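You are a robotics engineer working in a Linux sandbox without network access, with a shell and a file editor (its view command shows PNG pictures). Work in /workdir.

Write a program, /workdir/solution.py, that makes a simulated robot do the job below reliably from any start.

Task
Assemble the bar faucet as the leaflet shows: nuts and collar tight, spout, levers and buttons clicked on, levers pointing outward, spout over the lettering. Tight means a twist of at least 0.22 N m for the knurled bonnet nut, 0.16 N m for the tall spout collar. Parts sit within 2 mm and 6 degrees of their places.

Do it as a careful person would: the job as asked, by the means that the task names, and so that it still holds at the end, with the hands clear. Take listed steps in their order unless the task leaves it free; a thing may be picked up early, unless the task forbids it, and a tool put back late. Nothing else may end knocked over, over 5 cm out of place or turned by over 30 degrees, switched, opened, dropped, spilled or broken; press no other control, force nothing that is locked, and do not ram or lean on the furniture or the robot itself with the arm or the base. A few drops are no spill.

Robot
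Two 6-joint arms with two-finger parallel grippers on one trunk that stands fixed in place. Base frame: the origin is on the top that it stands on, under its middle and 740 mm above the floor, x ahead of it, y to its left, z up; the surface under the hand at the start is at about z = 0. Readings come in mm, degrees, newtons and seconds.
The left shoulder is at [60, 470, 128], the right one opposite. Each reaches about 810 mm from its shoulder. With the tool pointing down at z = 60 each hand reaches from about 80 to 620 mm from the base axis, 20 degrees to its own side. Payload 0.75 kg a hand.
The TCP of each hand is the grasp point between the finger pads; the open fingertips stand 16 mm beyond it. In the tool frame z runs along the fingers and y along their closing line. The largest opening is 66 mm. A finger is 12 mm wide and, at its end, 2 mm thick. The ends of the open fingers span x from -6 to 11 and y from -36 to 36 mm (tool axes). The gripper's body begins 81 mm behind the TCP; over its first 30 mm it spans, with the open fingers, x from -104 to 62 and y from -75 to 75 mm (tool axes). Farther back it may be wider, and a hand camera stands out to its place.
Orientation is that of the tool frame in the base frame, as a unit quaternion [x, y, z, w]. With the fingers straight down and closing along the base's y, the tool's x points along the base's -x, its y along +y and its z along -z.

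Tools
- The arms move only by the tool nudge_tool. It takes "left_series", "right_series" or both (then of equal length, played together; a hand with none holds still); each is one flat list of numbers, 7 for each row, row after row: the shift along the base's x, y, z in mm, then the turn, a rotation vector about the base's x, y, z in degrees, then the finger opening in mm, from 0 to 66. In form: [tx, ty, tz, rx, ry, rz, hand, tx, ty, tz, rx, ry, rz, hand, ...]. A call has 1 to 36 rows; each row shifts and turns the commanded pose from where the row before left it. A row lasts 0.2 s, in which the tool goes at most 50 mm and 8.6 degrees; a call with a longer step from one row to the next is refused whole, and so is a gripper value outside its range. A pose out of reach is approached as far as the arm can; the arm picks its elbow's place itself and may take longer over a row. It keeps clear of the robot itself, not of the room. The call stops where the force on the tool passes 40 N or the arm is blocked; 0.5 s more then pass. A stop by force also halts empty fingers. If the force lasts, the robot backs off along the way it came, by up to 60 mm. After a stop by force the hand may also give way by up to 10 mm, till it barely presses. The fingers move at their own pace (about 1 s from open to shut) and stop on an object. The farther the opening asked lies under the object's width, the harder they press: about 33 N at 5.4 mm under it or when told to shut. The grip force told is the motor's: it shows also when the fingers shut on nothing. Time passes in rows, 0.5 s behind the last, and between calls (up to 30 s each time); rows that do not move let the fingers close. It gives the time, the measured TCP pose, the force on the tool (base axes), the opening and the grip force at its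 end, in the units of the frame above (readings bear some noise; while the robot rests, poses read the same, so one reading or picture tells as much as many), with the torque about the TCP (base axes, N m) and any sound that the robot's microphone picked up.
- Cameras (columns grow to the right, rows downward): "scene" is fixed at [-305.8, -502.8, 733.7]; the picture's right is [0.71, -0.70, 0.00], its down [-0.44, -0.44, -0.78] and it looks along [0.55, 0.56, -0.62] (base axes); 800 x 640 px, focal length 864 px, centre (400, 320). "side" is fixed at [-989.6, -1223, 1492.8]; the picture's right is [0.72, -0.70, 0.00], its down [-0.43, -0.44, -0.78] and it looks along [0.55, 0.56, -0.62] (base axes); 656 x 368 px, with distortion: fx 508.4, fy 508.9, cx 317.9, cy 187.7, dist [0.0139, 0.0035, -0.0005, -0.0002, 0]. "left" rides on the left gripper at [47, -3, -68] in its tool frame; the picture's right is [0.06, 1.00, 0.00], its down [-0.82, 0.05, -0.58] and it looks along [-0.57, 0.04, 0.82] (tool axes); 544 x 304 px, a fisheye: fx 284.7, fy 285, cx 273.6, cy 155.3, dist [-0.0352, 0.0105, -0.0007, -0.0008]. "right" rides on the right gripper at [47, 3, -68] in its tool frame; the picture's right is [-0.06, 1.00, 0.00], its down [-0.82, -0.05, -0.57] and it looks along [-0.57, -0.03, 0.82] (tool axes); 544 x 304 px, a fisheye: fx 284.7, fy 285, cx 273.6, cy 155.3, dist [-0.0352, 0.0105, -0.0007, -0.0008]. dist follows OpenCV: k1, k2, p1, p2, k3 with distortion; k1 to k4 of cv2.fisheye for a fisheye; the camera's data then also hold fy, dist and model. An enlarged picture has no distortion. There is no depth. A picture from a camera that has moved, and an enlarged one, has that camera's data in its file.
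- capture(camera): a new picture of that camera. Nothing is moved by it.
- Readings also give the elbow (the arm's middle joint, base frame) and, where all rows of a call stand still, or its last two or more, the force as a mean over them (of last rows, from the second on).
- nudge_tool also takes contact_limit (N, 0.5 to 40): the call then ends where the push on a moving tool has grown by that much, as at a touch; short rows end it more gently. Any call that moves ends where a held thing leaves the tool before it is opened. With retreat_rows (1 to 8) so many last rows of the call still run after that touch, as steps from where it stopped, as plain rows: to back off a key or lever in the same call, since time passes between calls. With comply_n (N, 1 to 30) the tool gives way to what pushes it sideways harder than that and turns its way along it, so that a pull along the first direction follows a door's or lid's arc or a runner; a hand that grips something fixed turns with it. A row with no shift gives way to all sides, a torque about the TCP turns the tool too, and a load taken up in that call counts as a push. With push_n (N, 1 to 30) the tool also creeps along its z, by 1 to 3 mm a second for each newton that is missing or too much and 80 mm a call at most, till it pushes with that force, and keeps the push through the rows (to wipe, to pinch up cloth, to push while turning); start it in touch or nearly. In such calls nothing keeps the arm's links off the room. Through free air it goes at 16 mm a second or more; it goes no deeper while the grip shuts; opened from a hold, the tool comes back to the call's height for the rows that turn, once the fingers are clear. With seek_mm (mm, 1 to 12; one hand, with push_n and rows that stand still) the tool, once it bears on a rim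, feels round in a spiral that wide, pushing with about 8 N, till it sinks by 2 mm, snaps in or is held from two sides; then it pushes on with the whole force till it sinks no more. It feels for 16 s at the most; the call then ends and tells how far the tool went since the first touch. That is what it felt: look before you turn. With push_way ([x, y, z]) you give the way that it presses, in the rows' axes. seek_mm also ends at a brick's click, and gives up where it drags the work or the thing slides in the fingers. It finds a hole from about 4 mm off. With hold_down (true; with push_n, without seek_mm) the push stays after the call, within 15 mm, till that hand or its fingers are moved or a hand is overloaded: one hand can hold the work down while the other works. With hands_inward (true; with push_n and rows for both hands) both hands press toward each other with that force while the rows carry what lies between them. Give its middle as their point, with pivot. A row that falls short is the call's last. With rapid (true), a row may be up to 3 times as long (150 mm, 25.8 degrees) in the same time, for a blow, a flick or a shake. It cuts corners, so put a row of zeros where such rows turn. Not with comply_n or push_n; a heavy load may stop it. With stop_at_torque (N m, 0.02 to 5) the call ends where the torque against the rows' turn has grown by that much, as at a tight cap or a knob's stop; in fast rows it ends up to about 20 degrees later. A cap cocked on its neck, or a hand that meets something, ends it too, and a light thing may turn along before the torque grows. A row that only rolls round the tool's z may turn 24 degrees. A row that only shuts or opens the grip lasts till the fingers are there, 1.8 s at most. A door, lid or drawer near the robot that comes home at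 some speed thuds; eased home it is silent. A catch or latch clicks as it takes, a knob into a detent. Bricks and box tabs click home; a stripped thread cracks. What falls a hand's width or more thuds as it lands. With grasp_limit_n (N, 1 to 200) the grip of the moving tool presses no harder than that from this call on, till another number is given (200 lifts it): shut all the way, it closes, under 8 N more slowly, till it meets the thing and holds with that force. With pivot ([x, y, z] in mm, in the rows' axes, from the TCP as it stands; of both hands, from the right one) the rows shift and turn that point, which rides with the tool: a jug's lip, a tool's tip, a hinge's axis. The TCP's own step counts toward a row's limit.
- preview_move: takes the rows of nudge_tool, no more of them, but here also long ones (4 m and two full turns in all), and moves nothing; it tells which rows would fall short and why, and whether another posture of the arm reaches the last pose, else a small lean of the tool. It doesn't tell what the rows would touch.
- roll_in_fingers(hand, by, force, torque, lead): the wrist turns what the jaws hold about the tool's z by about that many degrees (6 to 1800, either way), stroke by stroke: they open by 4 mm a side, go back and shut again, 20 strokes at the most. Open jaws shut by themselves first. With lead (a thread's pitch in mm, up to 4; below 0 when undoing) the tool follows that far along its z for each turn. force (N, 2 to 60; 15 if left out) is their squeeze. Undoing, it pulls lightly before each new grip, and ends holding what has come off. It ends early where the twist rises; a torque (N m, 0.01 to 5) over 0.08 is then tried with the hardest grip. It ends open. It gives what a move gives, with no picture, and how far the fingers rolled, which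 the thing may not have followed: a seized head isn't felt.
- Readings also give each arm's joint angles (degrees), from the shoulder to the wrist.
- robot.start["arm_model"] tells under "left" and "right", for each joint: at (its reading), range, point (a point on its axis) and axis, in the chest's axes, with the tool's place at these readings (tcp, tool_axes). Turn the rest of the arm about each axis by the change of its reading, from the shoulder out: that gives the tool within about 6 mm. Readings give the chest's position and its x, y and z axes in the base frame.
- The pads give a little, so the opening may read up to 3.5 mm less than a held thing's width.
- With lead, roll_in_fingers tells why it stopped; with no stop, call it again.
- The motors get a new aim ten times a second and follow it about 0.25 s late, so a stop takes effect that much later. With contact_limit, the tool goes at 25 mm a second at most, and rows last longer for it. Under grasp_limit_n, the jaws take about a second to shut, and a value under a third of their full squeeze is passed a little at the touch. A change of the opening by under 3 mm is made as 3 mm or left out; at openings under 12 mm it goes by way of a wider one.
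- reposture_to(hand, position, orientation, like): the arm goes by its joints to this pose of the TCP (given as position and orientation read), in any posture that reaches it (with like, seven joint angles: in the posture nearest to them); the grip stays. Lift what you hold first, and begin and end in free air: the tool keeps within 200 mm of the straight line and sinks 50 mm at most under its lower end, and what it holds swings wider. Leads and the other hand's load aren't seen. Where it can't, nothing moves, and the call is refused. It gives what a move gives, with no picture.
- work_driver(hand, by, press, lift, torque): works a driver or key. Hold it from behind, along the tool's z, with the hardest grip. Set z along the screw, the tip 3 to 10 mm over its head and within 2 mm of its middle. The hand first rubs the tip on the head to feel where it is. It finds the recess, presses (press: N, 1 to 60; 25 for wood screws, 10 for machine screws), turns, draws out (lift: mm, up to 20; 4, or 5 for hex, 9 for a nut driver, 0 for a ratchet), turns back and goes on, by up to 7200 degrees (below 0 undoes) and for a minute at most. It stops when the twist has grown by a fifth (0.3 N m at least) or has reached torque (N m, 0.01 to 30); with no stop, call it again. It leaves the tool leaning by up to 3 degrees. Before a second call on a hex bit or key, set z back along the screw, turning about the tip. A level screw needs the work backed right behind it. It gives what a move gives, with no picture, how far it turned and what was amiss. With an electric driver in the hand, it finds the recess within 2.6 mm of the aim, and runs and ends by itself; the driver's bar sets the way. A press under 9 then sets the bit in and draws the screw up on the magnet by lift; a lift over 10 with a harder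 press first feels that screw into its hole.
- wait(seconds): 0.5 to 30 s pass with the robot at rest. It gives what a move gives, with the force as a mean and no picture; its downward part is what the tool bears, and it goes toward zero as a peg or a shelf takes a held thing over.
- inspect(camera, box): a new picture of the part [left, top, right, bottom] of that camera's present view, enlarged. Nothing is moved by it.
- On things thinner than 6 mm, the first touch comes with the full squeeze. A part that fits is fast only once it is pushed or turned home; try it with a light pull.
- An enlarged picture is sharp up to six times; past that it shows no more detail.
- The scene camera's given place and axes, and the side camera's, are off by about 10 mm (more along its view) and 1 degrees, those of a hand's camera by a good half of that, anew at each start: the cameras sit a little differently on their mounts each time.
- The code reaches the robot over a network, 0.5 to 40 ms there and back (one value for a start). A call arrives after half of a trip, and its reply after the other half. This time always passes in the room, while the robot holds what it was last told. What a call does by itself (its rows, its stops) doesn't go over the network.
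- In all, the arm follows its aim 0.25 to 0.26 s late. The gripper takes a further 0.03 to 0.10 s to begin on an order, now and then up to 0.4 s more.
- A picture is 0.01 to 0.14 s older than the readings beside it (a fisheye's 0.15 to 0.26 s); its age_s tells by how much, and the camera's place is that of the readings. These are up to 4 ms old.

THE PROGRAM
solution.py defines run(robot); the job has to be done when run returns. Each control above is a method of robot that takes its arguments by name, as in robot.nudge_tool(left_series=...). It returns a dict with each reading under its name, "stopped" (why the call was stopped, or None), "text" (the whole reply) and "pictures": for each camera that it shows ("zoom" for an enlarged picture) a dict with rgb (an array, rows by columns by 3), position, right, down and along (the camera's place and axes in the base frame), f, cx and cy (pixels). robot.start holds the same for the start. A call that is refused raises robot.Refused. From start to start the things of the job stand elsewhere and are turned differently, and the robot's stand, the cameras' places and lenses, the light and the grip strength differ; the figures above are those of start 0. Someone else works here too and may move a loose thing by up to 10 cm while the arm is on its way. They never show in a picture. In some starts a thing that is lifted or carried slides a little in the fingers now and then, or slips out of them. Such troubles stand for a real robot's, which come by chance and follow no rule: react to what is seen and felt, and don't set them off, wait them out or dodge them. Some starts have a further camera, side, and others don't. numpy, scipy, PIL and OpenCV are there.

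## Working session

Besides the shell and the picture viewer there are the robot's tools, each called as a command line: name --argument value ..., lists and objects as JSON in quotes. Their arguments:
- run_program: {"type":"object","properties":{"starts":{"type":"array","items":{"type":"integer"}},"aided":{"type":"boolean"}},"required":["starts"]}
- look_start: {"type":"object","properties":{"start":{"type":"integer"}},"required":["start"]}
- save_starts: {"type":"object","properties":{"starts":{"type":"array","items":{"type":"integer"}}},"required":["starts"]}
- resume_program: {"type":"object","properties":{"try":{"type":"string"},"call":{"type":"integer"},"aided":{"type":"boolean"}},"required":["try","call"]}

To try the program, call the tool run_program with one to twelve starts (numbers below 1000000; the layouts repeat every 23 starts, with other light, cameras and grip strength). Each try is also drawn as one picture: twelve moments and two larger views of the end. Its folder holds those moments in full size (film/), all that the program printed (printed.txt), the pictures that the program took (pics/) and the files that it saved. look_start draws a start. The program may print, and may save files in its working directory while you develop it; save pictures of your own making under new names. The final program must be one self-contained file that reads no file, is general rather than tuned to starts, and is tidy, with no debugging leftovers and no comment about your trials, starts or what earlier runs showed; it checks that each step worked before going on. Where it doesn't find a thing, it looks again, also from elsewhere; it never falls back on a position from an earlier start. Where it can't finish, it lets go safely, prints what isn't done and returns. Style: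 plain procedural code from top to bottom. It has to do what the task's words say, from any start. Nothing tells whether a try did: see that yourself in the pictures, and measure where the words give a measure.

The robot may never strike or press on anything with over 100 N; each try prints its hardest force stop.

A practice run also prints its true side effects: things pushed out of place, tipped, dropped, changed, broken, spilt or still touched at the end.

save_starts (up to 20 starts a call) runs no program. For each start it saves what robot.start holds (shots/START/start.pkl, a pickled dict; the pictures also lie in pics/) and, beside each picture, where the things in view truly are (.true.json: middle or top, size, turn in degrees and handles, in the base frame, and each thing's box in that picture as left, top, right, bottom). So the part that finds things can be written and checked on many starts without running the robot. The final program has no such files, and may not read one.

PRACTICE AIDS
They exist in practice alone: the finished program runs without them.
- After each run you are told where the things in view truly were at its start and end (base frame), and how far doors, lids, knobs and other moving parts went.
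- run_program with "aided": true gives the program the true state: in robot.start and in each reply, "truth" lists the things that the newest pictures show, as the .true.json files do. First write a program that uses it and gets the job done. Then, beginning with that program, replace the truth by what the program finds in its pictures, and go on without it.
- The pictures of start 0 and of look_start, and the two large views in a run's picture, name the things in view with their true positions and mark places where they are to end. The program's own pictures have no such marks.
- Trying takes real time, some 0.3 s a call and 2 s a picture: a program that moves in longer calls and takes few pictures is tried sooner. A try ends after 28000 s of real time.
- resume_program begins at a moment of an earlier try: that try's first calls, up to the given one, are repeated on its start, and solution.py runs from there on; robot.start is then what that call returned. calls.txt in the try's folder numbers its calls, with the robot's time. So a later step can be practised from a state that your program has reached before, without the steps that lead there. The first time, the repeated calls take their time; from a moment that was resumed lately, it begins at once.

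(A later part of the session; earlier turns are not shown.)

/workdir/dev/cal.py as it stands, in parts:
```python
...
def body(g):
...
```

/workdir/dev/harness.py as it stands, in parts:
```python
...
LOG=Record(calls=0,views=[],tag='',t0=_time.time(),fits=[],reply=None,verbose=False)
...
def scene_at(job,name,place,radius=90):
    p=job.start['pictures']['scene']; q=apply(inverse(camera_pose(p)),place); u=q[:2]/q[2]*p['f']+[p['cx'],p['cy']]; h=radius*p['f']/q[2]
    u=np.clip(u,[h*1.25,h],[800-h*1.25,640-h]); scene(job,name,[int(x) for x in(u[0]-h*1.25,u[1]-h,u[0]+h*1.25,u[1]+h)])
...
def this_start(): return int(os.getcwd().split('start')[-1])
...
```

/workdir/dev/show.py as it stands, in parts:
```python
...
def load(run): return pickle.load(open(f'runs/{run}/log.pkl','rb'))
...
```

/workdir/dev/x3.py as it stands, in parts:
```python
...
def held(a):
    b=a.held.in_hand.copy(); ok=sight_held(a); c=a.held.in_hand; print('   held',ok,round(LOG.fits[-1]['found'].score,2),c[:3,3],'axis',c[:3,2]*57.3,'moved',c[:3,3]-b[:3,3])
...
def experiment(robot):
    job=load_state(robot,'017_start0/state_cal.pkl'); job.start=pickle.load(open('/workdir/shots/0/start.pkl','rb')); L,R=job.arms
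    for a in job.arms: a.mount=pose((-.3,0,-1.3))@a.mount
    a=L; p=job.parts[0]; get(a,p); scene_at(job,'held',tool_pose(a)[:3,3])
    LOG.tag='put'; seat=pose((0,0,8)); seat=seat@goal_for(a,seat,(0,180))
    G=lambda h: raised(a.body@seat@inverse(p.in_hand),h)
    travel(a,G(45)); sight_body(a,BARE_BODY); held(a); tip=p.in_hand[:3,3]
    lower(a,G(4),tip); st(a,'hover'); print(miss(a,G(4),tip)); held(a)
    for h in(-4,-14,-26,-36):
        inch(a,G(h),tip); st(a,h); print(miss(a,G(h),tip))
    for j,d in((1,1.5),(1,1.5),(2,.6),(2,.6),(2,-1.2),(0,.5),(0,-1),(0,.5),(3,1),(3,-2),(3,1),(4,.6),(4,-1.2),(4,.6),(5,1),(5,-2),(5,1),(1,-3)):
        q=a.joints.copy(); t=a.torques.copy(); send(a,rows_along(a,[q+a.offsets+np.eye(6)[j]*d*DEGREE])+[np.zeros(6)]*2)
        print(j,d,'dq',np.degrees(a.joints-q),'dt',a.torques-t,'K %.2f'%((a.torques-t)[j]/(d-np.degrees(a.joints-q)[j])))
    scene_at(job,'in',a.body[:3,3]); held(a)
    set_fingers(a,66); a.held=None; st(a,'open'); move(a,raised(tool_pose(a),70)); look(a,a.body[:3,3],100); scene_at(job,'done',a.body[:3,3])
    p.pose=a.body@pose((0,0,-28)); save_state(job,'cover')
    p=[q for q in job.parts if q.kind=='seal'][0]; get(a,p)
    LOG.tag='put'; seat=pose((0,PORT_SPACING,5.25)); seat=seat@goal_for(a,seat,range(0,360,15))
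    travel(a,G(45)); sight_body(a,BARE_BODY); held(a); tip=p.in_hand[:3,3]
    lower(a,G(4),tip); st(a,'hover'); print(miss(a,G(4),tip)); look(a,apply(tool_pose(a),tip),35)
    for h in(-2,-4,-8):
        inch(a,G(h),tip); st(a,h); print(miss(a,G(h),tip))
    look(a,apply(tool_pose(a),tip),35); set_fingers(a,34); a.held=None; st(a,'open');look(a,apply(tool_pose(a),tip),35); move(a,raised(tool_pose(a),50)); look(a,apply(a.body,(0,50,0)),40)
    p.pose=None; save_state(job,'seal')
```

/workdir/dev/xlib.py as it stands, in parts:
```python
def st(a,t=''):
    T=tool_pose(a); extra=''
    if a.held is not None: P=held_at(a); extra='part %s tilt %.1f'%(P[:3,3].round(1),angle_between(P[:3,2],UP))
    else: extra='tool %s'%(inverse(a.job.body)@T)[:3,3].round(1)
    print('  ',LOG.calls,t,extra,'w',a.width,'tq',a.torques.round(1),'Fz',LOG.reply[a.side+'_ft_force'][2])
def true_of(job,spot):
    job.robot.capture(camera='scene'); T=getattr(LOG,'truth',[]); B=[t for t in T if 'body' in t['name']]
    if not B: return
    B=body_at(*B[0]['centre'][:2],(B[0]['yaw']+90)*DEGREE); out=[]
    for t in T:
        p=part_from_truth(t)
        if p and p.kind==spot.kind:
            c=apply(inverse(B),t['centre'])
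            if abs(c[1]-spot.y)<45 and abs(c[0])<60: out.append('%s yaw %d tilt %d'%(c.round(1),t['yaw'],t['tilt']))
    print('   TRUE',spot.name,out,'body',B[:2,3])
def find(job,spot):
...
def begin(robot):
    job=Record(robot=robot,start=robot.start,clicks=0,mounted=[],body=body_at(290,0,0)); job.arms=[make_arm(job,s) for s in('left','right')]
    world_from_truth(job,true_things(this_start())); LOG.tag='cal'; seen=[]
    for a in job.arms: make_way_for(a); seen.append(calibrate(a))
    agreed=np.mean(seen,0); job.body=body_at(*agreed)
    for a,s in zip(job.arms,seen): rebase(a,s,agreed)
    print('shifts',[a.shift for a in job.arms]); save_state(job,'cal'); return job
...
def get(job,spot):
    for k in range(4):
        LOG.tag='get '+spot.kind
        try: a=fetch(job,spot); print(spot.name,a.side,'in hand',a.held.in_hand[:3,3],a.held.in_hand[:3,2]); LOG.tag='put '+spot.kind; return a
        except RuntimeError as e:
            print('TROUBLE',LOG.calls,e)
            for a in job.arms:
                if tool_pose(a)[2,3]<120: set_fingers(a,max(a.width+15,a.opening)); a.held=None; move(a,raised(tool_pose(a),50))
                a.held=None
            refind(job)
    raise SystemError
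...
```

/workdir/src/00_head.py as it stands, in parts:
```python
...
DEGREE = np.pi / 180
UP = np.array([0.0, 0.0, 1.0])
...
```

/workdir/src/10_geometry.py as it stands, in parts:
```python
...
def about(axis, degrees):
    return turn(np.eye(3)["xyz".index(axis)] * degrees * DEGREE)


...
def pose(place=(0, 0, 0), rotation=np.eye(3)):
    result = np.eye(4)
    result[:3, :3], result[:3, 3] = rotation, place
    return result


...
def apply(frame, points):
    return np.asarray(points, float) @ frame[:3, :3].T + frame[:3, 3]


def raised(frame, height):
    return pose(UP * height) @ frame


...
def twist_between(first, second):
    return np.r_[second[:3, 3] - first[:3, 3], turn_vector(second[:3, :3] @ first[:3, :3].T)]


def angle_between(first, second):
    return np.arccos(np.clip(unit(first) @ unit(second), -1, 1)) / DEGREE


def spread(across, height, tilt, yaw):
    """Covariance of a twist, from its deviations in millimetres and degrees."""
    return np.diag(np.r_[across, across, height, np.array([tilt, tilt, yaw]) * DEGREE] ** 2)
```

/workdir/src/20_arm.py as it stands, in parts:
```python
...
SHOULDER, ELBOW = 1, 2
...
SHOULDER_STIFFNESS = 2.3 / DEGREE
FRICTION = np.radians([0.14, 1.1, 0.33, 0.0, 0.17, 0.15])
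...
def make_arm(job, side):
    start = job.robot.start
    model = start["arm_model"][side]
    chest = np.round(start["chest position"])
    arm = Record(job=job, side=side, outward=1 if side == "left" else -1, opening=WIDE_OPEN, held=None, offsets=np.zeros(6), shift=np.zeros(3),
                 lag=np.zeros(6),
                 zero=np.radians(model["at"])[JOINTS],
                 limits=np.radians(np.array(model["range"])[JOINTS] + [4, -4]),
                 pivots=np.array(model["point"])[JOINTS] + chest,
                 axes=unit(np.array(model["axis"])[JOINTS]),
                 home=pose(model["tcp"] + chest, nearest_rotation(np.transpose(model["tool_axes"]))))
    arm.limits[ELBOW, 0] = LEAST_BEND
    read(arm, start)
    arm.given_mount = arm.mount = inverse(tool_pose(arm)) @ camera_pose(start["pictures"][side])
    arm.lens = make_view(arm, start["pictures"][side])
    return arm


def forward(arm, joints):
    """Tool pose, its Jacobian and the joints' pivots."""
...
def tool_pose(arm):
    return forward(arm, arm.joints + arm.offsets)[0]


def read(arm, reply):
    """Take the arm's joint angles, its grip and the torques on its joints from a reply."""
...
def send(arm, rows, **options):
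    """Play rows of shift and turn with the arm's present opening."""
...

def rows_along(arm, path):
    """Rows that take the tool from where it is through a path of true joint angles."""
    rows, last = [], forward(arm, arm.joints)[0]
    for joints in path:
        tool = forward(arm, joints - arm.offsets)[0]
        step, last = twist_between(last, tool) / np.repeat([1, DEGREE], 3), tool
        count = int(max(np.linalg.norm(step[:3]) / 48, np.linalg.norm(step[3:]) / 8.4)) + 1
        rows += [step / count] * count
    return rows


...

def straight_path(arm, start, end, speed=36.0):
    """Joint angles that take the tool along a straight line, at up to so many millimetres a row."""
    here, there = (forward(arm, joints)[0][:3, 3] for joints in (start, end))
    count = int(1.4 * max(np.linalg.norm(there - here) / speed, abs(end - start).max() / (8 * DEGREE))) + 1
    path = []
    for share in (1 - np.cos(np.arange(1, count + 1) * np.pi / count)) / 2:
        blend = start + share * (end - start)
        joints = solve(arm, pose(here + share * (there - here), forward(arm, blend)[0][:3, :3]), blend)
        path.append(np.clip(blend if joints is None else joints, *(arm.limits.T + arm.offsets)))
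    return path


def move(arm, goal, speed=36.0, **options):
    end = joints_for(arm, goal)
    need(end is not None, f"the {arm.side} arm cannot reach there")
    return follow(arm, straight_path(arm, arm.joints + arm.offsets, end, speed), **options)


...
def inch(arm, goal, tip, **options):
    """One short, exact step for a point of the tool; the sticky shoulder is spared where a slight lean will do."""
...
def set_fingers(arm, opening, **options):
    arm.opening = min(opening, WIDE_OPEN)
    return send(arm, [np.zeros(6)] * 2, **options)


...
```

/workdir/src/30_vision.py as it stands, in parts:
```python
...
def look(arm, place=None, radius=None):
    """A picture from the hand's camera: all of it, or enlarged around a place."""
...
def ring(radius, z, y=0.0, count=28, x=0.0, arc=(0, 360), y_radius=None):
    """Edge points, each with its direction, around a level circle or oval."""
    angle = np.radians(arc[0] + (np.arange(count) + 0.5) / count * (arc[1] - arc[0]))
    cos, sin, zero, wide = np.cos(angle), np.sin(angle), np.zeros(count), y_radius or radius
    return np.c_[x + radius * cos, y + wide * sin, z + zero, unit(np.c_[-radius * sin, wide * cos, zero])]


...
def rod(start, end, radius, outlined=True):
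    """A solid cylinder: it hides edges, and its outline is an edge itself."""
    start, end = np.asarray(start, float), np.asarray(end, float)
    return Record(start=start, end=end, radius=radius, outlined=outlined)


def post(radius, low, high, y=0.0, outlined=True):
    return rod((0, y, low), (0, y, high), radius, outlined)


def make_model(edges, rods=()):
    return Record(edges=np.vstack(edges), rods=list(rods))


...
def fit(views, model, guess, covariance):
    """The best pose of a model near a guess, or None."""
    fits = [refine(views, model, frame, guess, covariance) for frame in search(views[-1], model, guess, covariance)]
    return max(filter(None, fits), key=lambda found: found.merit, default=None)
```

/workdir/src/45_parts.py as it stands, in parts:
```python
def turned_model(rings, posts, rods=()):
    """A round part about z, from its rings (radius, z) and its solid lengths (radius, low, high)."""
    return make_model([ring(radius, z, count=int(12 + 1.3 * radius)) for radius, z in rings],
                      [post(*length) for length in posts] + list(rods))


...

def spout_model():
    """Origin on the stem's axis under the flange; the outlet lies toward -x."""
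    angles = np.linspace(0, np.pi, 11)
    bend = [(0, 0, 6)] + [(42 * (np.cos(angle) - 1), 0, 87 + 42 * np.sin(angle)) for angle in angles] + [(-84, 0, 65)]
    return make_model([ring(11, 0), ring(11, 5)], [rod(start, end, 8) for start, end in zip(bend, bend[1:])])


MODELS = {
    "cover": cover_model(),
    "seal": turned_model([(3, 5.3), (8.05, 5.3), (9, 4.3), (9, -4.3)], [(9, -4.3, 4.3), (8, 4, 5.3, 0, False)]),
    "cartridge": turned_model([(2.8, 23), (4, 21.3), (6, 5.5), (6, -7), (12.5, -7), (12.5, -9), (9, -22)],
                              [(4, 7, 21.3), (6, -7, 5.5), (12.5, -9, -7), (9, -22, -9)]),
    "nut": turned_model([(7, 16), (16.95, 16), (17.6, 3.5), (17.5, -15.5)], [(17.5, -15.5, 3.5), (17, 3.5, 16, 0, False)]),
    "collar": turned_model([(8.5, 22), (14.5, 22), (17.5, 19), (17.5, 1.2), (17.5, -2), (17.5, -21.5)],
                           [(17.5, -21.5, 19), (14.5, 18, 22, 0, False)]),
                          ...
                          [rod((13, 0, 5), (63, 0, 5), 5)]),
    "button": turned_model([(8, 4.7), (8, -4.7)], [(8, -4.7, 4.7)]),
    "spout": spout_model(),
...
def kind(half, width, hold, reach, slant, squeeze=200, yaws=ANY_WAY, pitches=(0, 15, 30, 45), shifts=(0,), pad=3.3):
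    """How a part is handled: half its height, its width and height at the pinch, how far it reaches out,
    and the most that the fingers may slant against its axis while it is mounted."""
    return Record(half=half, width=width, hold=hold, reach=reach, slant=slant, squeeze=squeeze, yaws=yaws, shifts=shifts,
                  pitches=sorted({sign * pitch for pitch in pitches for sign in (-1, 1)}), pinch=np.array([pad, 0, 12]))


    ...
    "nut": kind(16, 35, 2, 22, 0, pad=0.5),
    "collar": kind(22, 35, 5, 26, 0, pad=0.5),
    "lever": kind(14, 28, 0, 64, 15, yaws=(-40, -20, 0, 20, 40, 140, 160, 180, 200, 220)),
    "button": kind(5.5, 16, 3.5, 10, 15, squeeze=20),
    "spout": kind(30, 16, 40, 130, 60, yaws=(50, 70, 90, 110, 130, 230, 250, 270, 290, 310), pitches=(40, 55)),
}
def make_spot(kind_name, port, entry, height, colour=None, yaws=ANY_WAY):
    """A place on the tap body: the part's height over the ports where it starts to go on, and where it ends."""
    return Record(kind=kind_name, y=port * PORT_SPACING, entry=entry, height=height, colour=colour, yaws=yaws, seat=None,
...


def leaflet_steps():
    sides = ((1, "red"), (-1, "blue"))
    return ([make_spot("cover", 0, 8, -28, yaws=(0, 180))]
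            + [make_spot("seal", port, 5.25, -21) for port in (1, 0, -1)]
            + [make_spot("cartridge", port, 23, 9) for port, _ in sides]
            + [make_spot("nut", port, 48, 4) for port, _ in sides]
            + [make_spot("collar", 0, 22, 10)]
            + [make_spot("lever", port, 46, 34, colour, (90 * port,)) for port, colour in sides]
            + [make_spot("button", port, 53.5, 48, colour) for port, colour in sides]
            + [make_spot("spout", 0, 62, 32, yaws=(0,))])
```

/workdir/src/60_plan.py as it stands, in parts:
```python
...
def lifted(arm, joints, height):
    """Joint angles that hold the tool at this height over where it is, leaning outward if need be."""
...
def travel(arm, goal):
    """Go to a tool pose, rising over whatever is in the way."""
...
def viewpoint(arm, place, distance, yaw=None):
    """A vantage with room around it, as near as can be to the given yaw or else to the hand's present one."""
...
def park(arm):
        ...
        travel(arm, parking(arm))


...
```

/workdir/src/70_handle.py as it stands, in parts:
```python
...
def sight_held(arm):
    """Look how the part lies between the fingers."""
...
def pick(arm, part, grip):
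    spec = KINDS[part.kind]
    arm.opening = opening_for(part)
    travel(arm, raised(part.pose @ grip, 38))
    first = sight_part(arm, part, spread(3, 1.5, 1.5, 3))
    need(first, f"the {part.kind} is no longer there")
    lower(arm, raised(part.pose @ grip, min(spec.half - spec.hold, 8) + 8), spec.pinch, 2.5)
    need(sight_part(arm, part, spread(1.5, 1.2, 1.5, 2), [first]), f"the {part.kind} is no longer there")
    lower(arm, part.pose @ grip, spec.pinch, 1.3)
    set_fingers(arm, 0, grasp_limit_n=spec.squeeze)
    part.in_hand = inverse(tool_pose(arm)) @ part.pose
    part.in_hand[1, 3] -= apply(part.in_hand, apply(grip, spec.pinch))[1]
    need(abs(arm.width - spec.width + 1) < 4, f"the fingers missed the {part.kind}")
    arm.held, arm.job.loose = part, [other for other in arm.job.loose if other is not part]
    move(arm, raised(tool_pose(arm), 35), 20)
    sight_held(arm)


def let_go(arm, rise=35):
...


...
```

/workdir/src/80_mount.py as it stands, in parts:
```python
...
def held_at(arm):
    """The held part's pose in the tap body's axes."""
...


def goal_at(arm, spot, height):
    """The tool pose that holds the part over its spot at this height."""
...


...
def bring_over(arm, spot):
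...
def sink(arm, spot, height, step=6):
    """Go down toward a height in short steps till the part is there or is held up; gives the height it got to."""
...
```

View /workdir/m0.png

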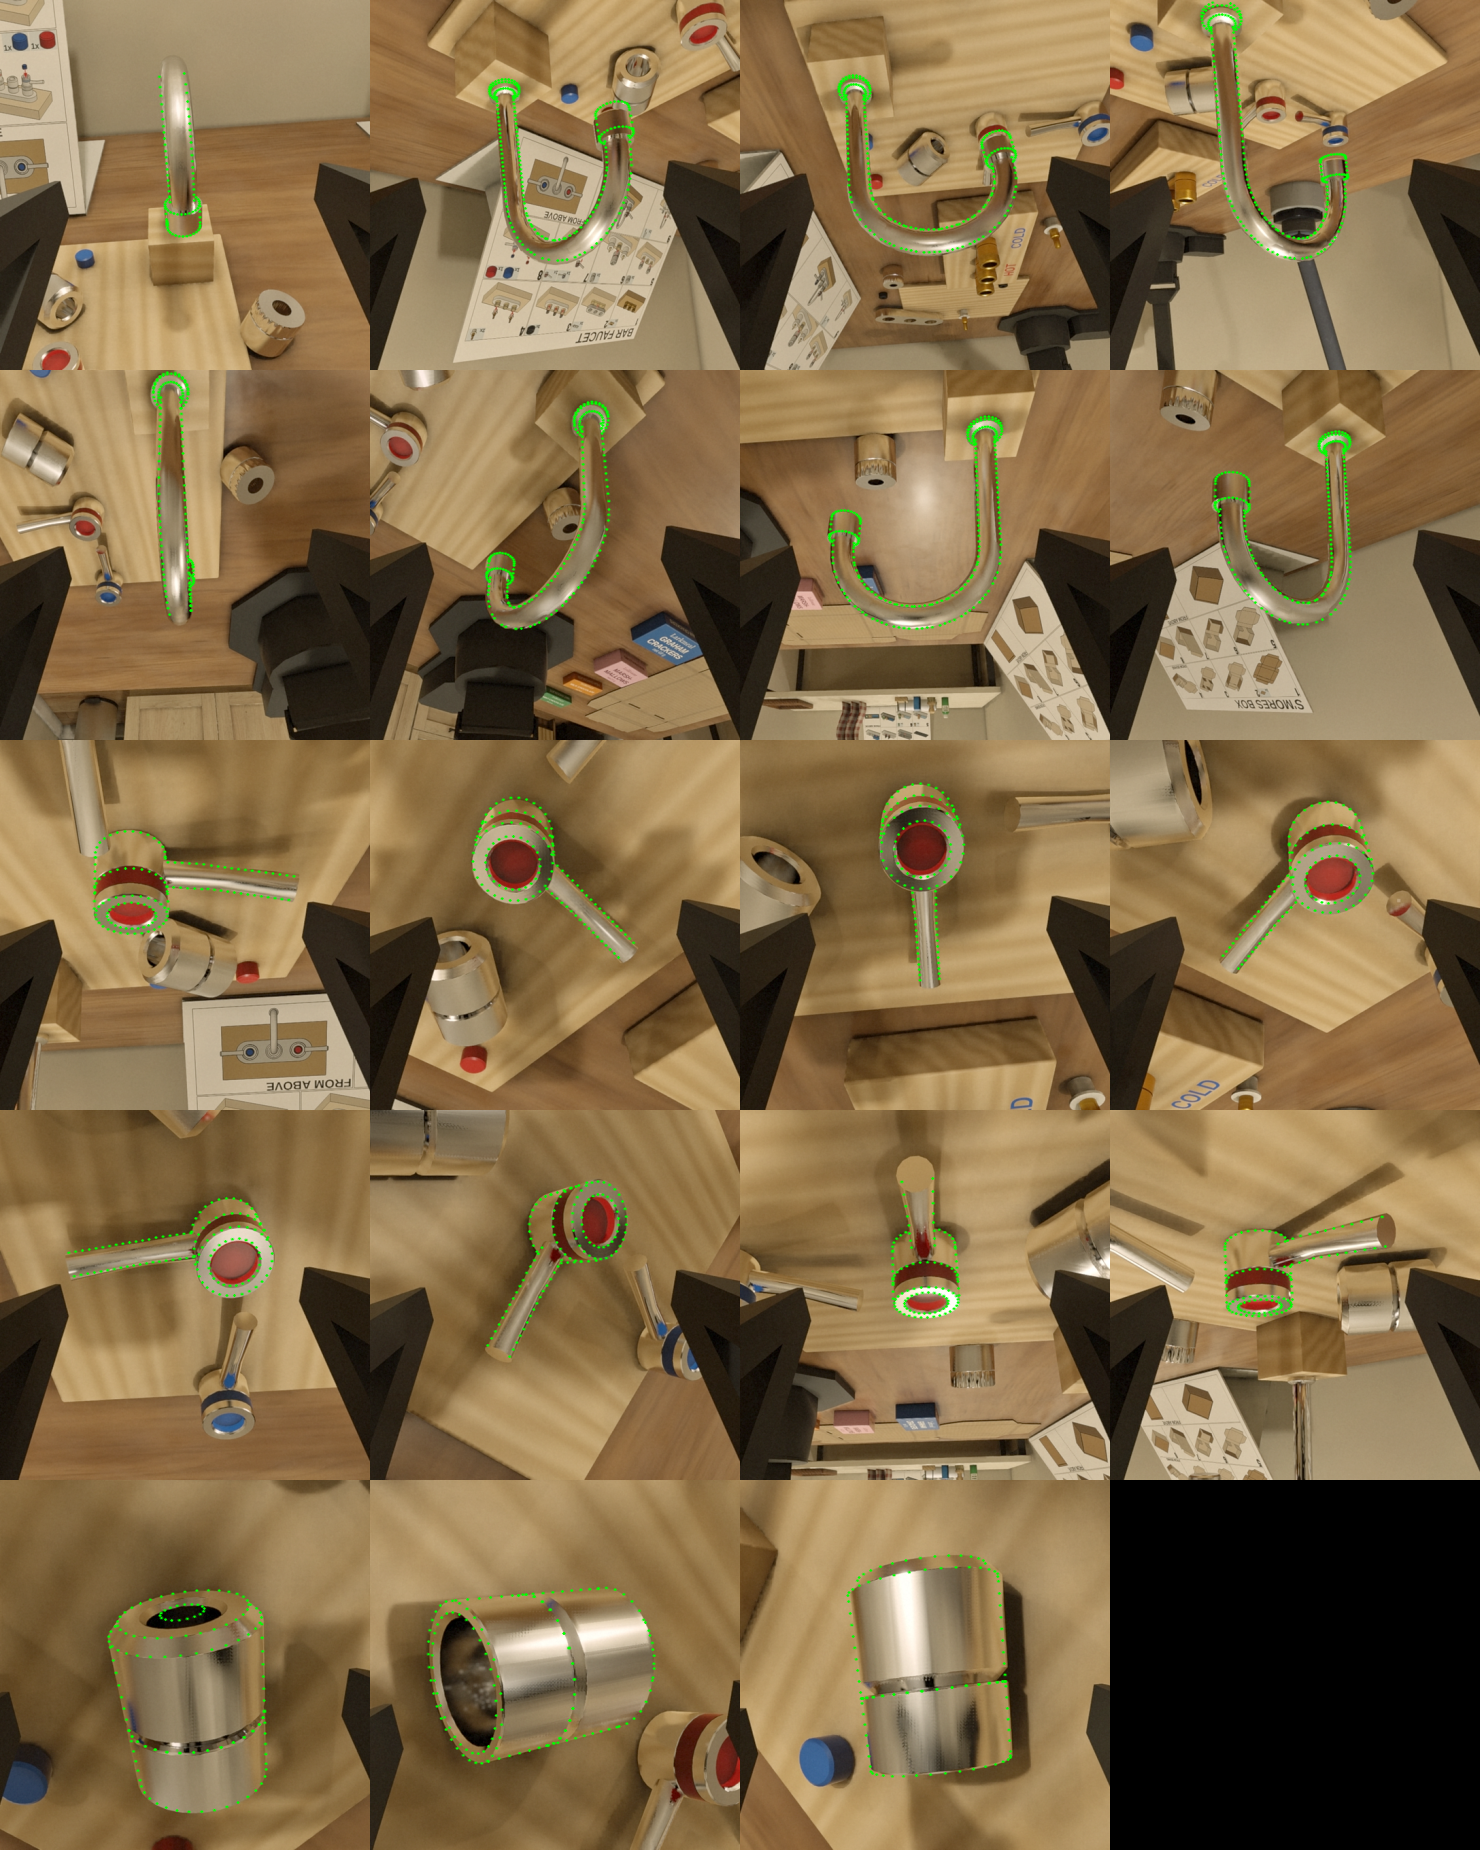

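```bash
cd /workdir; python - <<'E'
import re
p='src/45_parts.py'; s=open(p).read()
a=s.index('def spout_model'); b=s.index('MODELS = {')
s=s[:a]+'''def spout_model():
    """Origin on the stem's axis under the flange; the outlet lies toward -x."""
    arch = [(42.5 * (np.cos(angle) - 1), 0, 87.5 + 42.5 * np.sin(angle)) for angle in np.linspace(0, np.pi, 11)]
    tube = [(0, 0, 5), *arch, (-85, 0, 80)]
    return make_model([ring(10.8, 0), ring(10.8, 2.1), ring(7.5, 4.8), ring(8.7, 80.7, x=-85), ring(8.7, 66.7, x=-85)],
                      [rod(start, end, 6.8) for start, end in zip(tube, tube[1:])]
                      + [rod((-85, 0, 66.7), (-85, 0, 80.7), 8.7), post(10.8, 0, 2.1), post(7.5, -44, 0)])


'''+s[b:]
a=s.index('    "collar": turned'); b=s.index('    "button": turned')
s=s[:a]+'''    "collar": turned_model([(8.5, 22), (14.7, 22), (17.4, 19.1), (17.4, -1), (17.4, -4.2), (17.3, -22), (15.1, -22)],
                           [(17.4, -22, 19.1), (14.7, 19, 22, 0, False)]),
    "lever": turned_model([(8.1, 12.8), (9.25, 14), (13.5, 14), (14, 3), (14, -13.5)], [(14, -13.5, 13.3)],
                          [rod((13, 0, -4), (30, 0, -1.2), 4.7), rod((30, 0, -1.2), (62.4, 0, 7), 4.4)]),
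'''+s[b:]
s=s.replace('"collar": kind(22, 35, 5, 26, 0, pad=0.5)','"collar": kind(22, 35, 10, 26, 0, pad=0.5, pitches=(0, 35, 45, 55))')
s=s.replace('"spout": kind(30, 16, 40,','"spout": kind(44, 14, 45,')
s=s.replace('port, 23, 9)','port, 23, 8)').replace('port, 48, 4)','port, 47, 1)').replace('make_spot("spout", 0, 62, 32','make_spot("spout", 0, 76, 32')
open(p,'w').write(s)
p='src/20_arm.py'; s=open(p).read()
a=s.index('def rows_along'); b=s.index('def straight_path')
s=s[:a]+'''def rows_between(arm, commands):
    """Rows that take the arm's command through a series of joint angles."""
    tools, rows = [forward(arm, joints)[0] for joints in commands], []
    for first, second in zip(tools, tools[1:]):
        step = twist_between(first, second) / np.repeat([1, DEGREE], 3)
        count = int(max(np.linalg.norm(step[:3]) / 48, np.linalg.norm(step[3:]) / 8.4)) + 1
        rows += [step / count] * count
    return rows


def follow(arm, path, rest=1, **options):
    """Run through a path of true joint angles, adding what each joint's friction swallows where it turns back."""
    felt = (0.8 - arm.torques[SHOULDER]) / SHOULDER_STIFFNESS
    if abs(felt - arm.lag[SHOULDER]) > 0.7 * DEGREE:
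        arm.lag[SHOULDER] = felt
    last, commands = arm.joints + arm.offsets, [arm.joints + arm.lag]
    for joints in path:
        arm.lag = np.where(abs(joints - last) > 0.02 * DEGREE, np.sign(joints - last) * FRICTION, arm.lag)
        last = joints
        commands.append(joints - arm.offsets + arm.lag)
    return send(arm, rows_between(arm, commands) + [np.zeros(6)] * rest, **options)


'''+s[b:]
open(p,'w').write(s)
p='src/70_handle.py'; s=open(p).read()
s=s.replace("move(arm, raised(tool_pose(arm), 35), 20)\n    sight_held","move(arm, pose(part.pose[:3, 2] * 55 if part.kind == \"spout\" else UP * 35) @ tool_pose(arm), 12)\n    sight_held")
open(p,'w').write(s)
E
cat > dev/x7.py <<'E'
_sp=sight_part
def sight_part(arm,part,cov,earlier=()):
    if part.kind=='collar' and abs(part.pose[2,2])<.5 and not getattr(part,'done',0):
        v=look(arm,part.pose[:3,3],48); F=[fit([v],MODELS['collar'],pose(part.pose[:3,3],about('z',y)@about('y',90)),spread(4,1,1,12)) for y in range(0,360,30)]
        f=max(filter(None,F),key=lambda f:f.score); part.pose=f.pose; part.done=1; print('collar',[round(f.score,2) for f in F if f])
    if part.kind=='spout' and not getattr(part,'done',0): part.pose=part.pose@pose((1,0,0),about('y',-3.3)); part.done=1
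    return _sp(arm,part,cov,earlier)
def roll(a,deg,speed=8,**k):
    q=a.joints+a.offsets; sg=np.sign(forward(a,q)[1][3:,5]@-UP); n=int(abs(deg)/speed)+1
    return follow(a,[q+np.eye(6)[5]*sg*deg*DEGREE*(i+1)/n for i in range(n)],**k)
def rollpos(a): q=a.joints+a.offsets; return q[5]/DEGREE*np.sign(forward(a,q)[1][3:,5]@-UP)
def s2(a,t): print('  ',LOG.calls,t,'roll %.1f tq %.2f'%(rollpos(a),a.torques[5]),'part',held_at(a)[:3,3].round(1),'tilt %.1f'%angle_between(held_at(a)[:3,2],UP),'sq',a.squeeze,'w',a.width)
def screw(a,spot,light,final):
    job=a.job; set_fingers(a,0,grasp_limit_n=light); s2(a,'grip')
    for stroke in range(6):
        while rollpos(a)<150:
            r=roll(a,min(55,160-rollpos(a)),stop_at_torque=.15); s2(a,'turn')
            if r['stopped']: break
        true_of(job,spot)
        if r['stopped'] and rollpos(a)<120: break
        set_fingers(a,46); roll(a,-120-rollpos(a)); P=held_at(a); spot.seat=pose((0,spot.y,spot.height),about('z',np.degrees(np.arctan2(P[1,0],P[0,0]))))
        s2(a,'back'); inch(a,goal_at(a,spot,P[2,3]),a.held.in_hand[:3,3]); s2(a,'centred'); set_fingers(a,0); s2(a,'grip')
    set_fingers(a,0,grasp_limit_n=200); s2(a,'hard')
    for i in range(25):
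        roll(a,2+.0,rest=2); s2(a,'step')
        if abs(a.torques[5])>final: break
    true_of(job,spot)
KJ=np.array([1,4,4.2,.4,.6,.25])/DEGREE
def press(a,F):
    q=a.joints+a.offsets; J=forward(a,q)[1]; tool=tool_pose(a); P=apply(tool,a.held.in_hand[:3,3]) if a.held else tool[:3,3]
    tau=(J[:3]+np.cross(J[3:].T,P-tool[:3,3]).T).T@(-UP*F)/1000; base=a.joints+a.lag
    rows=rows_between(a,[base+tau/KJ*i/6 for i in range(7)]); send(a,rows+[Z]*2); st(a,'own %d'%F); send(a,[-r for r in rows[::-1]]); st(a,'relaxed')
def experiment(robot):
    job=begin(robot); own=this_start()>=23
    for spot in leaflet_steps():
        a=get(job,spot); k=spot.kind
        if k=='spout':
            b=[x for x in job.arms if x is not a][0]; travel(a,goal_at(a,Record(seat=pose((0,0,32)),height=32),120)); sight_held(a); scene_at(job,'stem',apply(tool_pose(a),apply(a.held.in_hand,(0,0,-20))),50)
        bring_over(a,spot); st(a,'hover')
        if k=='cover': sink(a,spot,spot.height,10); st(a)
        elif k=='seal': sink(a,spot,2)
        elif k=='cartridge': sink(a,spot,6); st(a,'sunk')
        elif k in('nut','collar'):
            sink(a,spot,-5,8); st(a,'sunk'); sight_held(a); st(a); true_of(job,spot)
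            screw(a,spot,(8,5)[own],((.4,.6)[own] if spot.y>0 else .35))
        else:
            sink(a,spot,spot.height-15); st(a,'sunk'); sight_held(a); st(a); true_of(job,spot)
            for f in(6,12,18,24):
                c=job.clicks
                if own: press(a,f)
                else: send(a,[Z]*8,push_n=f,push_way=[0,0,-1]); st(a,'push %d'%f)
                if job.clicks>c: break
            try: sight_held(a); st(a)
            except RuntimeError as e: print(e)
        if k=='spout': set_fingers(a,40); a.held=None; move(a,tool_pose(a)@pose((0,0,-45)))
        else: let_go(a,50 if k=='cover' else 35)
        job.mounted.append(spot); true_of(job,spot)
        if k in('cover','seal','cartridge'): continue
        LOG.tag='check '+k; a.opening=66; travel(a,viewpoint(a,apply(job.body,(0,spot.y,spot.height)),140 if k!='spout' else 260)); look(a,apply(job.body,(0,spot.y,spot.height)),50 if k!='spout' else 140)
        scene_at(job,k,job.body[:3,3]+[0,0,20])
    for a in job.arms: park(a)
E
python - <<'E'
p='/workdir/dev/xlib.py'; s=open(p).read()
s=s.replace("move(a,raised(tool_pose(a),50))","q=a.joints+a.offsets; follow(a,straight_path(a,q,lifted(a,q,tool_pose(a)[2,3]+50)))")
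s=s.replace("print('   TRUE',spot.name,out,'body',B[:2,3])","print('   TRUE',spot.name,out,'body',B[:2,3],round(np.degrees(np.arctan2(B[1,0],B[0,0]))))")
open(p,'w').write(s)
import pickle
print(pickle.load(open('/workdir/shots/0/start.pkl','rb'))['arm_model']['left']['range'])
E
./mk "dev/xlib.py dev/x7.py"
```

```text
[[-175.0, 175.0], [-104.0, 70.0], [0.0, 0.0], [2.0, 178.0], [-175.0, 175.0], [-105.0, 126.0], [-175.0, 175.0]]
```

run_program --starts '[0,23]' --aided true

```text
start 0: the program ran to its end; ended at 675 s after 477 calls; force stops 0; side effects: none; picture: runs/023_start0/film.png
truly, at the start (base frame, mm): brass tap body middle [248.0, 7.0, 36.0], turned -88.0 degrees; chrome deck cover middle [385.0, 316.0, 18.0], turned 154.0 degrees; seat seal middle [196.0, 168.0, 15.0], turned 162.0 degrees; seat seal middle [324.0, 412.0, 5.0], turned 70.0 degrees; seat seal middle [429.0, 202.0, 5.0], turned 35.0 degrees; valve cartridge middle [263.0, 320.0, 33.0], turned -92.0 degrees; valve cartridge middle [151.0, -26.0, 23.0], turned 173.0 degrees; knurled bonnet nut middle [394.0, 91.0, 16.0], turned -113.0 degrees; knurled bonnet nut middle [290.0, -369.0, 21.0], turned 11.0 degrees; tall spout collar middle [325.0, -207.0, 28.0], turned 54.0 degrees; red banded lever middle [260.0, -202.0, 24.0], turned -90.0 degrees; blue banded lever middle [193.0, -230.0, 24.0], turned -5.0 degrees; index button middle [380.0, -165.0, 16.0], turned -90.0 degrees; index button middle [380.0, -225.0, 16.0], turned -90.0 degrees; gooseneck spout middle [325.0, -310.0, 100.0], turned -90.0 degrees; spout parts board middle [285.0, -240.0, 27.0], turned -90.0 degrees
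truly, at the end (base frame, mm): brass tap body middle [247.0, 5.0, 36.0], turned -88.0 degrees; chrome deck cover middle [247.0, 5.0, 44.0], turned 91.0 degrees; seat seal middle [247.0, 5.0, 51.0], turned 11.0 degrees; valve cartridge middle [246.0, 56.0, 80.0], turned 176.0 degrees; valve cartridge middle [248.0, -45.0, 80.0], turned -134.0 degrees; knurled bonnet nut middle [246.0, 56.0, 73.0], turned 117.0 degrees; knurled bonnet nut middle [248.0, -46.0, 70.0], turned 130.0 degrees; tall spout collar middle [303.0, -177.0, 28.0], turned 35.0 degrees; red banded lever middle [260.0, -202.0, 24.0], turned -90.0 degrees; blue banded lever middle [193.0, -230.0, 24.0], turned -5.0 degrees; index button middle [380.0, -165.0, 16.0], turned -90.0 degrees; index button middle [380.0, -225.0, 16.0], turned -90.0 degrees; gooseneck spout middle [325.0, -310.0, 100.0], turned -90.0 degrees; spout parts board middle [285.0, -240.0, 27.0], turned -90.0 degrees; valve parts board middle [272.0, 274.0, 5.0], turned -92.0 degrees; leaflet middle [568.0, -3.0, 133.0], turned -91.0 degrees
t [ -4.2 -53.7  16.6] tilt 4.6 sq 33.1 w 7.1
   423 step roll 56.5 tq -0.12 part [ -4.3 -53.6  16.6] tilt 4.5 sq 33.0 w 7.1
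   424 step roll 58.9 tq -0.13 part [ -4.3 -53.4  16.5] tilt 4.4 sq 32.7 w 7.0
   425 step roll 60.6 tq -0.12 part [ -4.3 -53.3  16.6] tilt 4.5 sq 33.1 w 7.0
   426 step roll 63.0 tq -0.08 part [ -4.4 -53.3  16.6] tilt 4.6 sq 32.6 w 7.0
   427 step roll 64.9 tq -0.11 part [ -4.4 -53.3  16.6] tilt 4.5 sq 32.6 w 7.0
   428 step roll 66.9 tq -0.12 part [ -4.5 -53.3  16.5] tilt 4.6 sq 33.0 w 7.0
   429 step roll 69.1 tq -0.13 part [ -4.5 -53.1  16.5] tilt 4.5 sq 32.8 w 6.8
   430 step roll 71.5 tq -0.05 part [ -4.6 -53.1  16.4] tilt 4.6 sq 33.3 w 7.0
   431 step roll 73.6 tq -0.04 part [ -4.7 -52.9  16.5] tilt 4.7 sq 32.6 w 7.0
   432 step roll 75.6 tq -0.04 part [ -4.9 -52.8  16.5] tilt 4.7 sq 32.8 w 6.6
   433 step roll 77.1 tq -0.10 part [ -5.1 -52.8  16.6] tilt 4.6 sq 32.8 w 7.0
   434 step roll 79.3 tq -0.08 part [ -5.1 -52.6  16.6] tilt 4.6 sq 33.5 w 7.0
   435 step roll 81.2 tq -0.09 part [ -5.2 -52.5  16.5] tilt 4.6 sq 33.2 w 7.0
   436 step roll 83.4 tq -0.12 part [ -5.2 -52.4  16.5] tilt 4.6 sq 32.7 w 7.0
   437 step roll 85.6 tq -0.03 part [ -5.3 -52.3  16.5] tilt 4.7 sq 32.8 w 6.6
   438 step roll 87.5 tq -0.07 part [ -5.3 -52.2  16.5] tilt 4.7 sq 33.4 w 6.6
   439 step roll 89.7 tq -0.05 part [ -5.4 -52.   16.4] tilt 4.8 sq 33.1 w 6.6
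   440 step roll 91.5 tq -0.05 part [ -5.5 -51.9  16.4] tilt 4.9 sq 32.7 w 6.5
   441 step roll 93.9 tq -0.04 part [ -5.5 -51.7  16.4] tilt 4.9 sq 33.3 w 6.5
   TRUE the nut at the cold port ['[ -0.8 -51.   -2. ] yaw 130 tilt 0'] body [247.   5.] 2
   TRUE the nut at the cold port ['[ -0.8 -51.   -2. ] yaw 130 tilt 0'] body [247.   5.] 2
collar [np.float64(0.13), np.float64(0.36), np.float64(0.35), np.float64(0.08), np.float64(0.14), np.float64(0.16), np.float64(0.11), np.float64(0.5), np.float64(0.5), np.float64(0.44), np.float64(0.14), np.float64(0.14)]
TROUBLE 451 there is no room to grip the collar
TROUBLE 458 the collar is no longer there
TROUBLE 465 the collar is no longer there
TROUBLE 472 the collar is no longer there
Traceback (most recent call last):
  File "solution.py", line 1171, in run
    try: (globals().get('experiment') or _run)(_spy(robot))
         ~~~~~~~~~~~~~~~~~~~~~~~~~~~~~~~~~~~~~^^^^^^^^^^^^^
  File "solution.py", line 1287, in experiment
    a=get(job,spot); k=spot.kind
  File "solution.py", line 1247, in get
    raise SystemError
SystemError

calls 477 real 587 cpu 44

start 23: the program ran to its end; ended at 557 s after 427 calls; force stops 0; side effects: none; picture: runs/023_start23/film.png
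truly, at the start (base frame, mm): brass tap body middle [248.0, 7.0, 36.0], turned -88.0 degrees; chrome deck cover middle [385.0, 316.0, 18.0], turned 154.0 degrees; seat seal middle [196.0, 167.0, 15.0], turned 162.0 degrees; seat seal middle [324.0, 412.0, 5.0], turned 70.0 degrees; seat seal middle [429.0, 202.0, 5.0], turned 35.0 degrees; valve cartridge middle [263.0, 319.0, 33.0], turned -92.0 degrees; valve cartridge middle [151.0, -26.0, 23.0], turned 173.0 degrees; knurled bonnet nut middle [394.0, 91.0, 16.0], turned -113.0 degrees; knurled bonnet nut middle [290.0, -369.0, 21.0], turned 11.0 degrees; tall spout collar middle [325.0, -207.0, 28.0], turned 54.0 degrees; red banded lever middle [260.0, -202.0, 24.0], turned -90.0 degrees; blue banded lever middle [193.0, -230.0, 24.0], turned -5.0 degrees; index button middle [380.0, -165.0, 16.0], turned -90.0 degrees; index button middle [380.0, -225.0, 16.0], turned -90.0 degrees; gooseneck spout middle [325.0, -310.0, 100.0], turned -90.0 degrees; valve parts board middle [272.0, 274.0, 5.0], turned -92.0 degrees
truly, at the end (base frame, mm): brass tap body middle [248.0, 7.0, 36.0], turned -87.0 degrees; chrome deck cover middle [249.0, 8.0, 44.0], turned 93.0 degrees; seat seal middle [247.0, 58.0, 51.0], turned 152.0 degrees; seat seal middle [249.0, 8.0, 51.0], turned 16.0 degrees; valve cartridge middle [246.0, 58.0, 80.0], turned 179.0 degrees; valve cartridge middle [250.0, -44.0, 80.0], turned 179.0 degrees; knurled bonnet nut middle [246.0, 58.0, 72.0], turned 92.0 degrees; knurled bonnet nut middle [251.0, -44.0, 71.0], turned 33.0 degrees; tall spout collar middle [323.0, -205.0, 28.0], turned 138.0 degrees; red banded lever middle [260.0, -202.0, 24.0], turned -90.0 degrees; blue banded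 lever middle [193.0, -230.0, 24.0], turned -5.0 degrees; index button middle [380.0, -165.0, 16.0], turned -90.0 degrees; index button middle [380.0, -225.0, 16.0], turned -90.0 degrees; gooseneck spout middle [325.0, -310.0, 100.0], turned -90.0 degrees; spout parts board middle [285.0, -240.0, 27.0], turned -90.0 degrees; valve parts board middle [272.0, 274.0, 5.0], turned -92.0 degrees
art [ -0.3 -50.8  19.8] tilt 4.6 sq 33.5 w 6.6
   373 step roll 57.0 tq -0.05 part [ -0.3 -50.9  19.8] tilt 4.6 sq 33.3 w 6.6
   374 step roll 59.3 tq -0.07 part [ -0.3 -50.8  19.8] tilt 4.8 sq 32.8 w 6.6
   375 step roll 61.2 tq -0.00 part [ -0.4 -50.9  19.8] tilt 4.8 sq 33.4 w 6.6
   376 step roll 63.2 tq -0.05 part [ -0.4 -50.9  19.8] tilt 4.8 sq 32.9 w 6.6
   377 step roll 65.1 tq -0.02 part [ -0.4 -51.   19.8] tilt 4.9 sq 32.7 w 6.6
   378 step roll 67.0 tq -0.00 part [ -0.4 -51.   19.8] tilt 5.0 sq 33.0 w 6.6
   379 step roll 69.4 tq -0.01 part [ -0.4 -51.   19.8] tilt 5.1 sq 32.6 w 6.6
   380 step roll 71.3 tq 0.03 part [ -0.4 -51.1  19.9] tilt 5.2 sq 33.3 w 6.6
   381 step roll 73.3 tq -0.01 part [ -0.5 -51.1  19.9] tilt 5.2 sq 33.0 w 6.6
   382 step roll 75.2 tq -0.03 part [ -0.4 -51.2  19.8] tilt 5.3 sq 33.2 w 6.6
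   383 step roll 77.0 tq -0.00 part [ -0.4 -51.2  19.8] tilt 5.3 sq 32.9 w 6.6
   384 step roll 79.5 tq -0.05 part [ -0.4 -51.2  19.9] tilt 5.6 sq 32.7 w 6.6
   385 step roll 81.2 tq -0.01 part [ -0.4 -51.3  19.9] tilt 5.7 sq 33.2 w 6.6
   386 step roll 83.3 tq -0.01 part [ -0.5 -51.4  19.9] tilt 5.7 sq 33.1 w 6.6
   387 step roll 85.8 tq -0.06 part [ -0.6 -51.5  19.9] tilt 6.2 sq 33.5 w 6.6
   388 step roll 87.7 tq -0.03 part [ -0.6 -51.6  19.8] tilt 6.2 sq 32.6 w 6.6
   389 step roll 89.7 tq -0.07 part [ -0.6 -51.6  19.8] tilt 6.2 sq 33.1 w 6.6
   390 step roll 91.8 tq -0.03 part [ -0.6 -51.6  19.8] tilt 6.3 sq 32.7 w 6.6
   391 step roll 93.7 tq -0.05 part [ -0.6 -51.7  19.8] tilt 6.4 sq 33.0 w 6.6
   TRUE the nut at the cold port ['[  0.3 -51.1  -1. ] yaw 33 tilt 0'] body [248.   7.] 3
   TRUE the nut at the cold port ['[  0.3 -51.1  -1. ] yaw 33 tilt 0'] body [248.   7.] 3
collar [np.float64(0.1), np.float64(0.15), np.float64(0.37), np.float64(0.11), np.float64(0.13), np.float64(0.13), np.float64(0.11), np.float64(0.47), np.float64(0.47), np.float64(0.12), np.float64(0.12), np.float64(0.12)]
TROUBLE 401 there is no room to grip the collar
TROUBLE 408 the collar is no longer there
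TROUBLE 415 the collar is no longer there
TROUBLE 422 the collar is no longer there
Traceback (most recent call last):
  File "solution.py", line 1171, in run
    try: (globals().get('experiment') or _run)(_spy(robot))
         ~~~~~~~~~~~~~~~~~~~~~~~~~~~~~~~~~~~~~^^^^^^^^^^^^^
  File "solution.py", line 1287, in experiment
    a=get(job,spot); k=spot.kind
  File "solution.py", line 1247, in get
    raise SystemError
SystemError

calls 427 real 495 cpu 37
```

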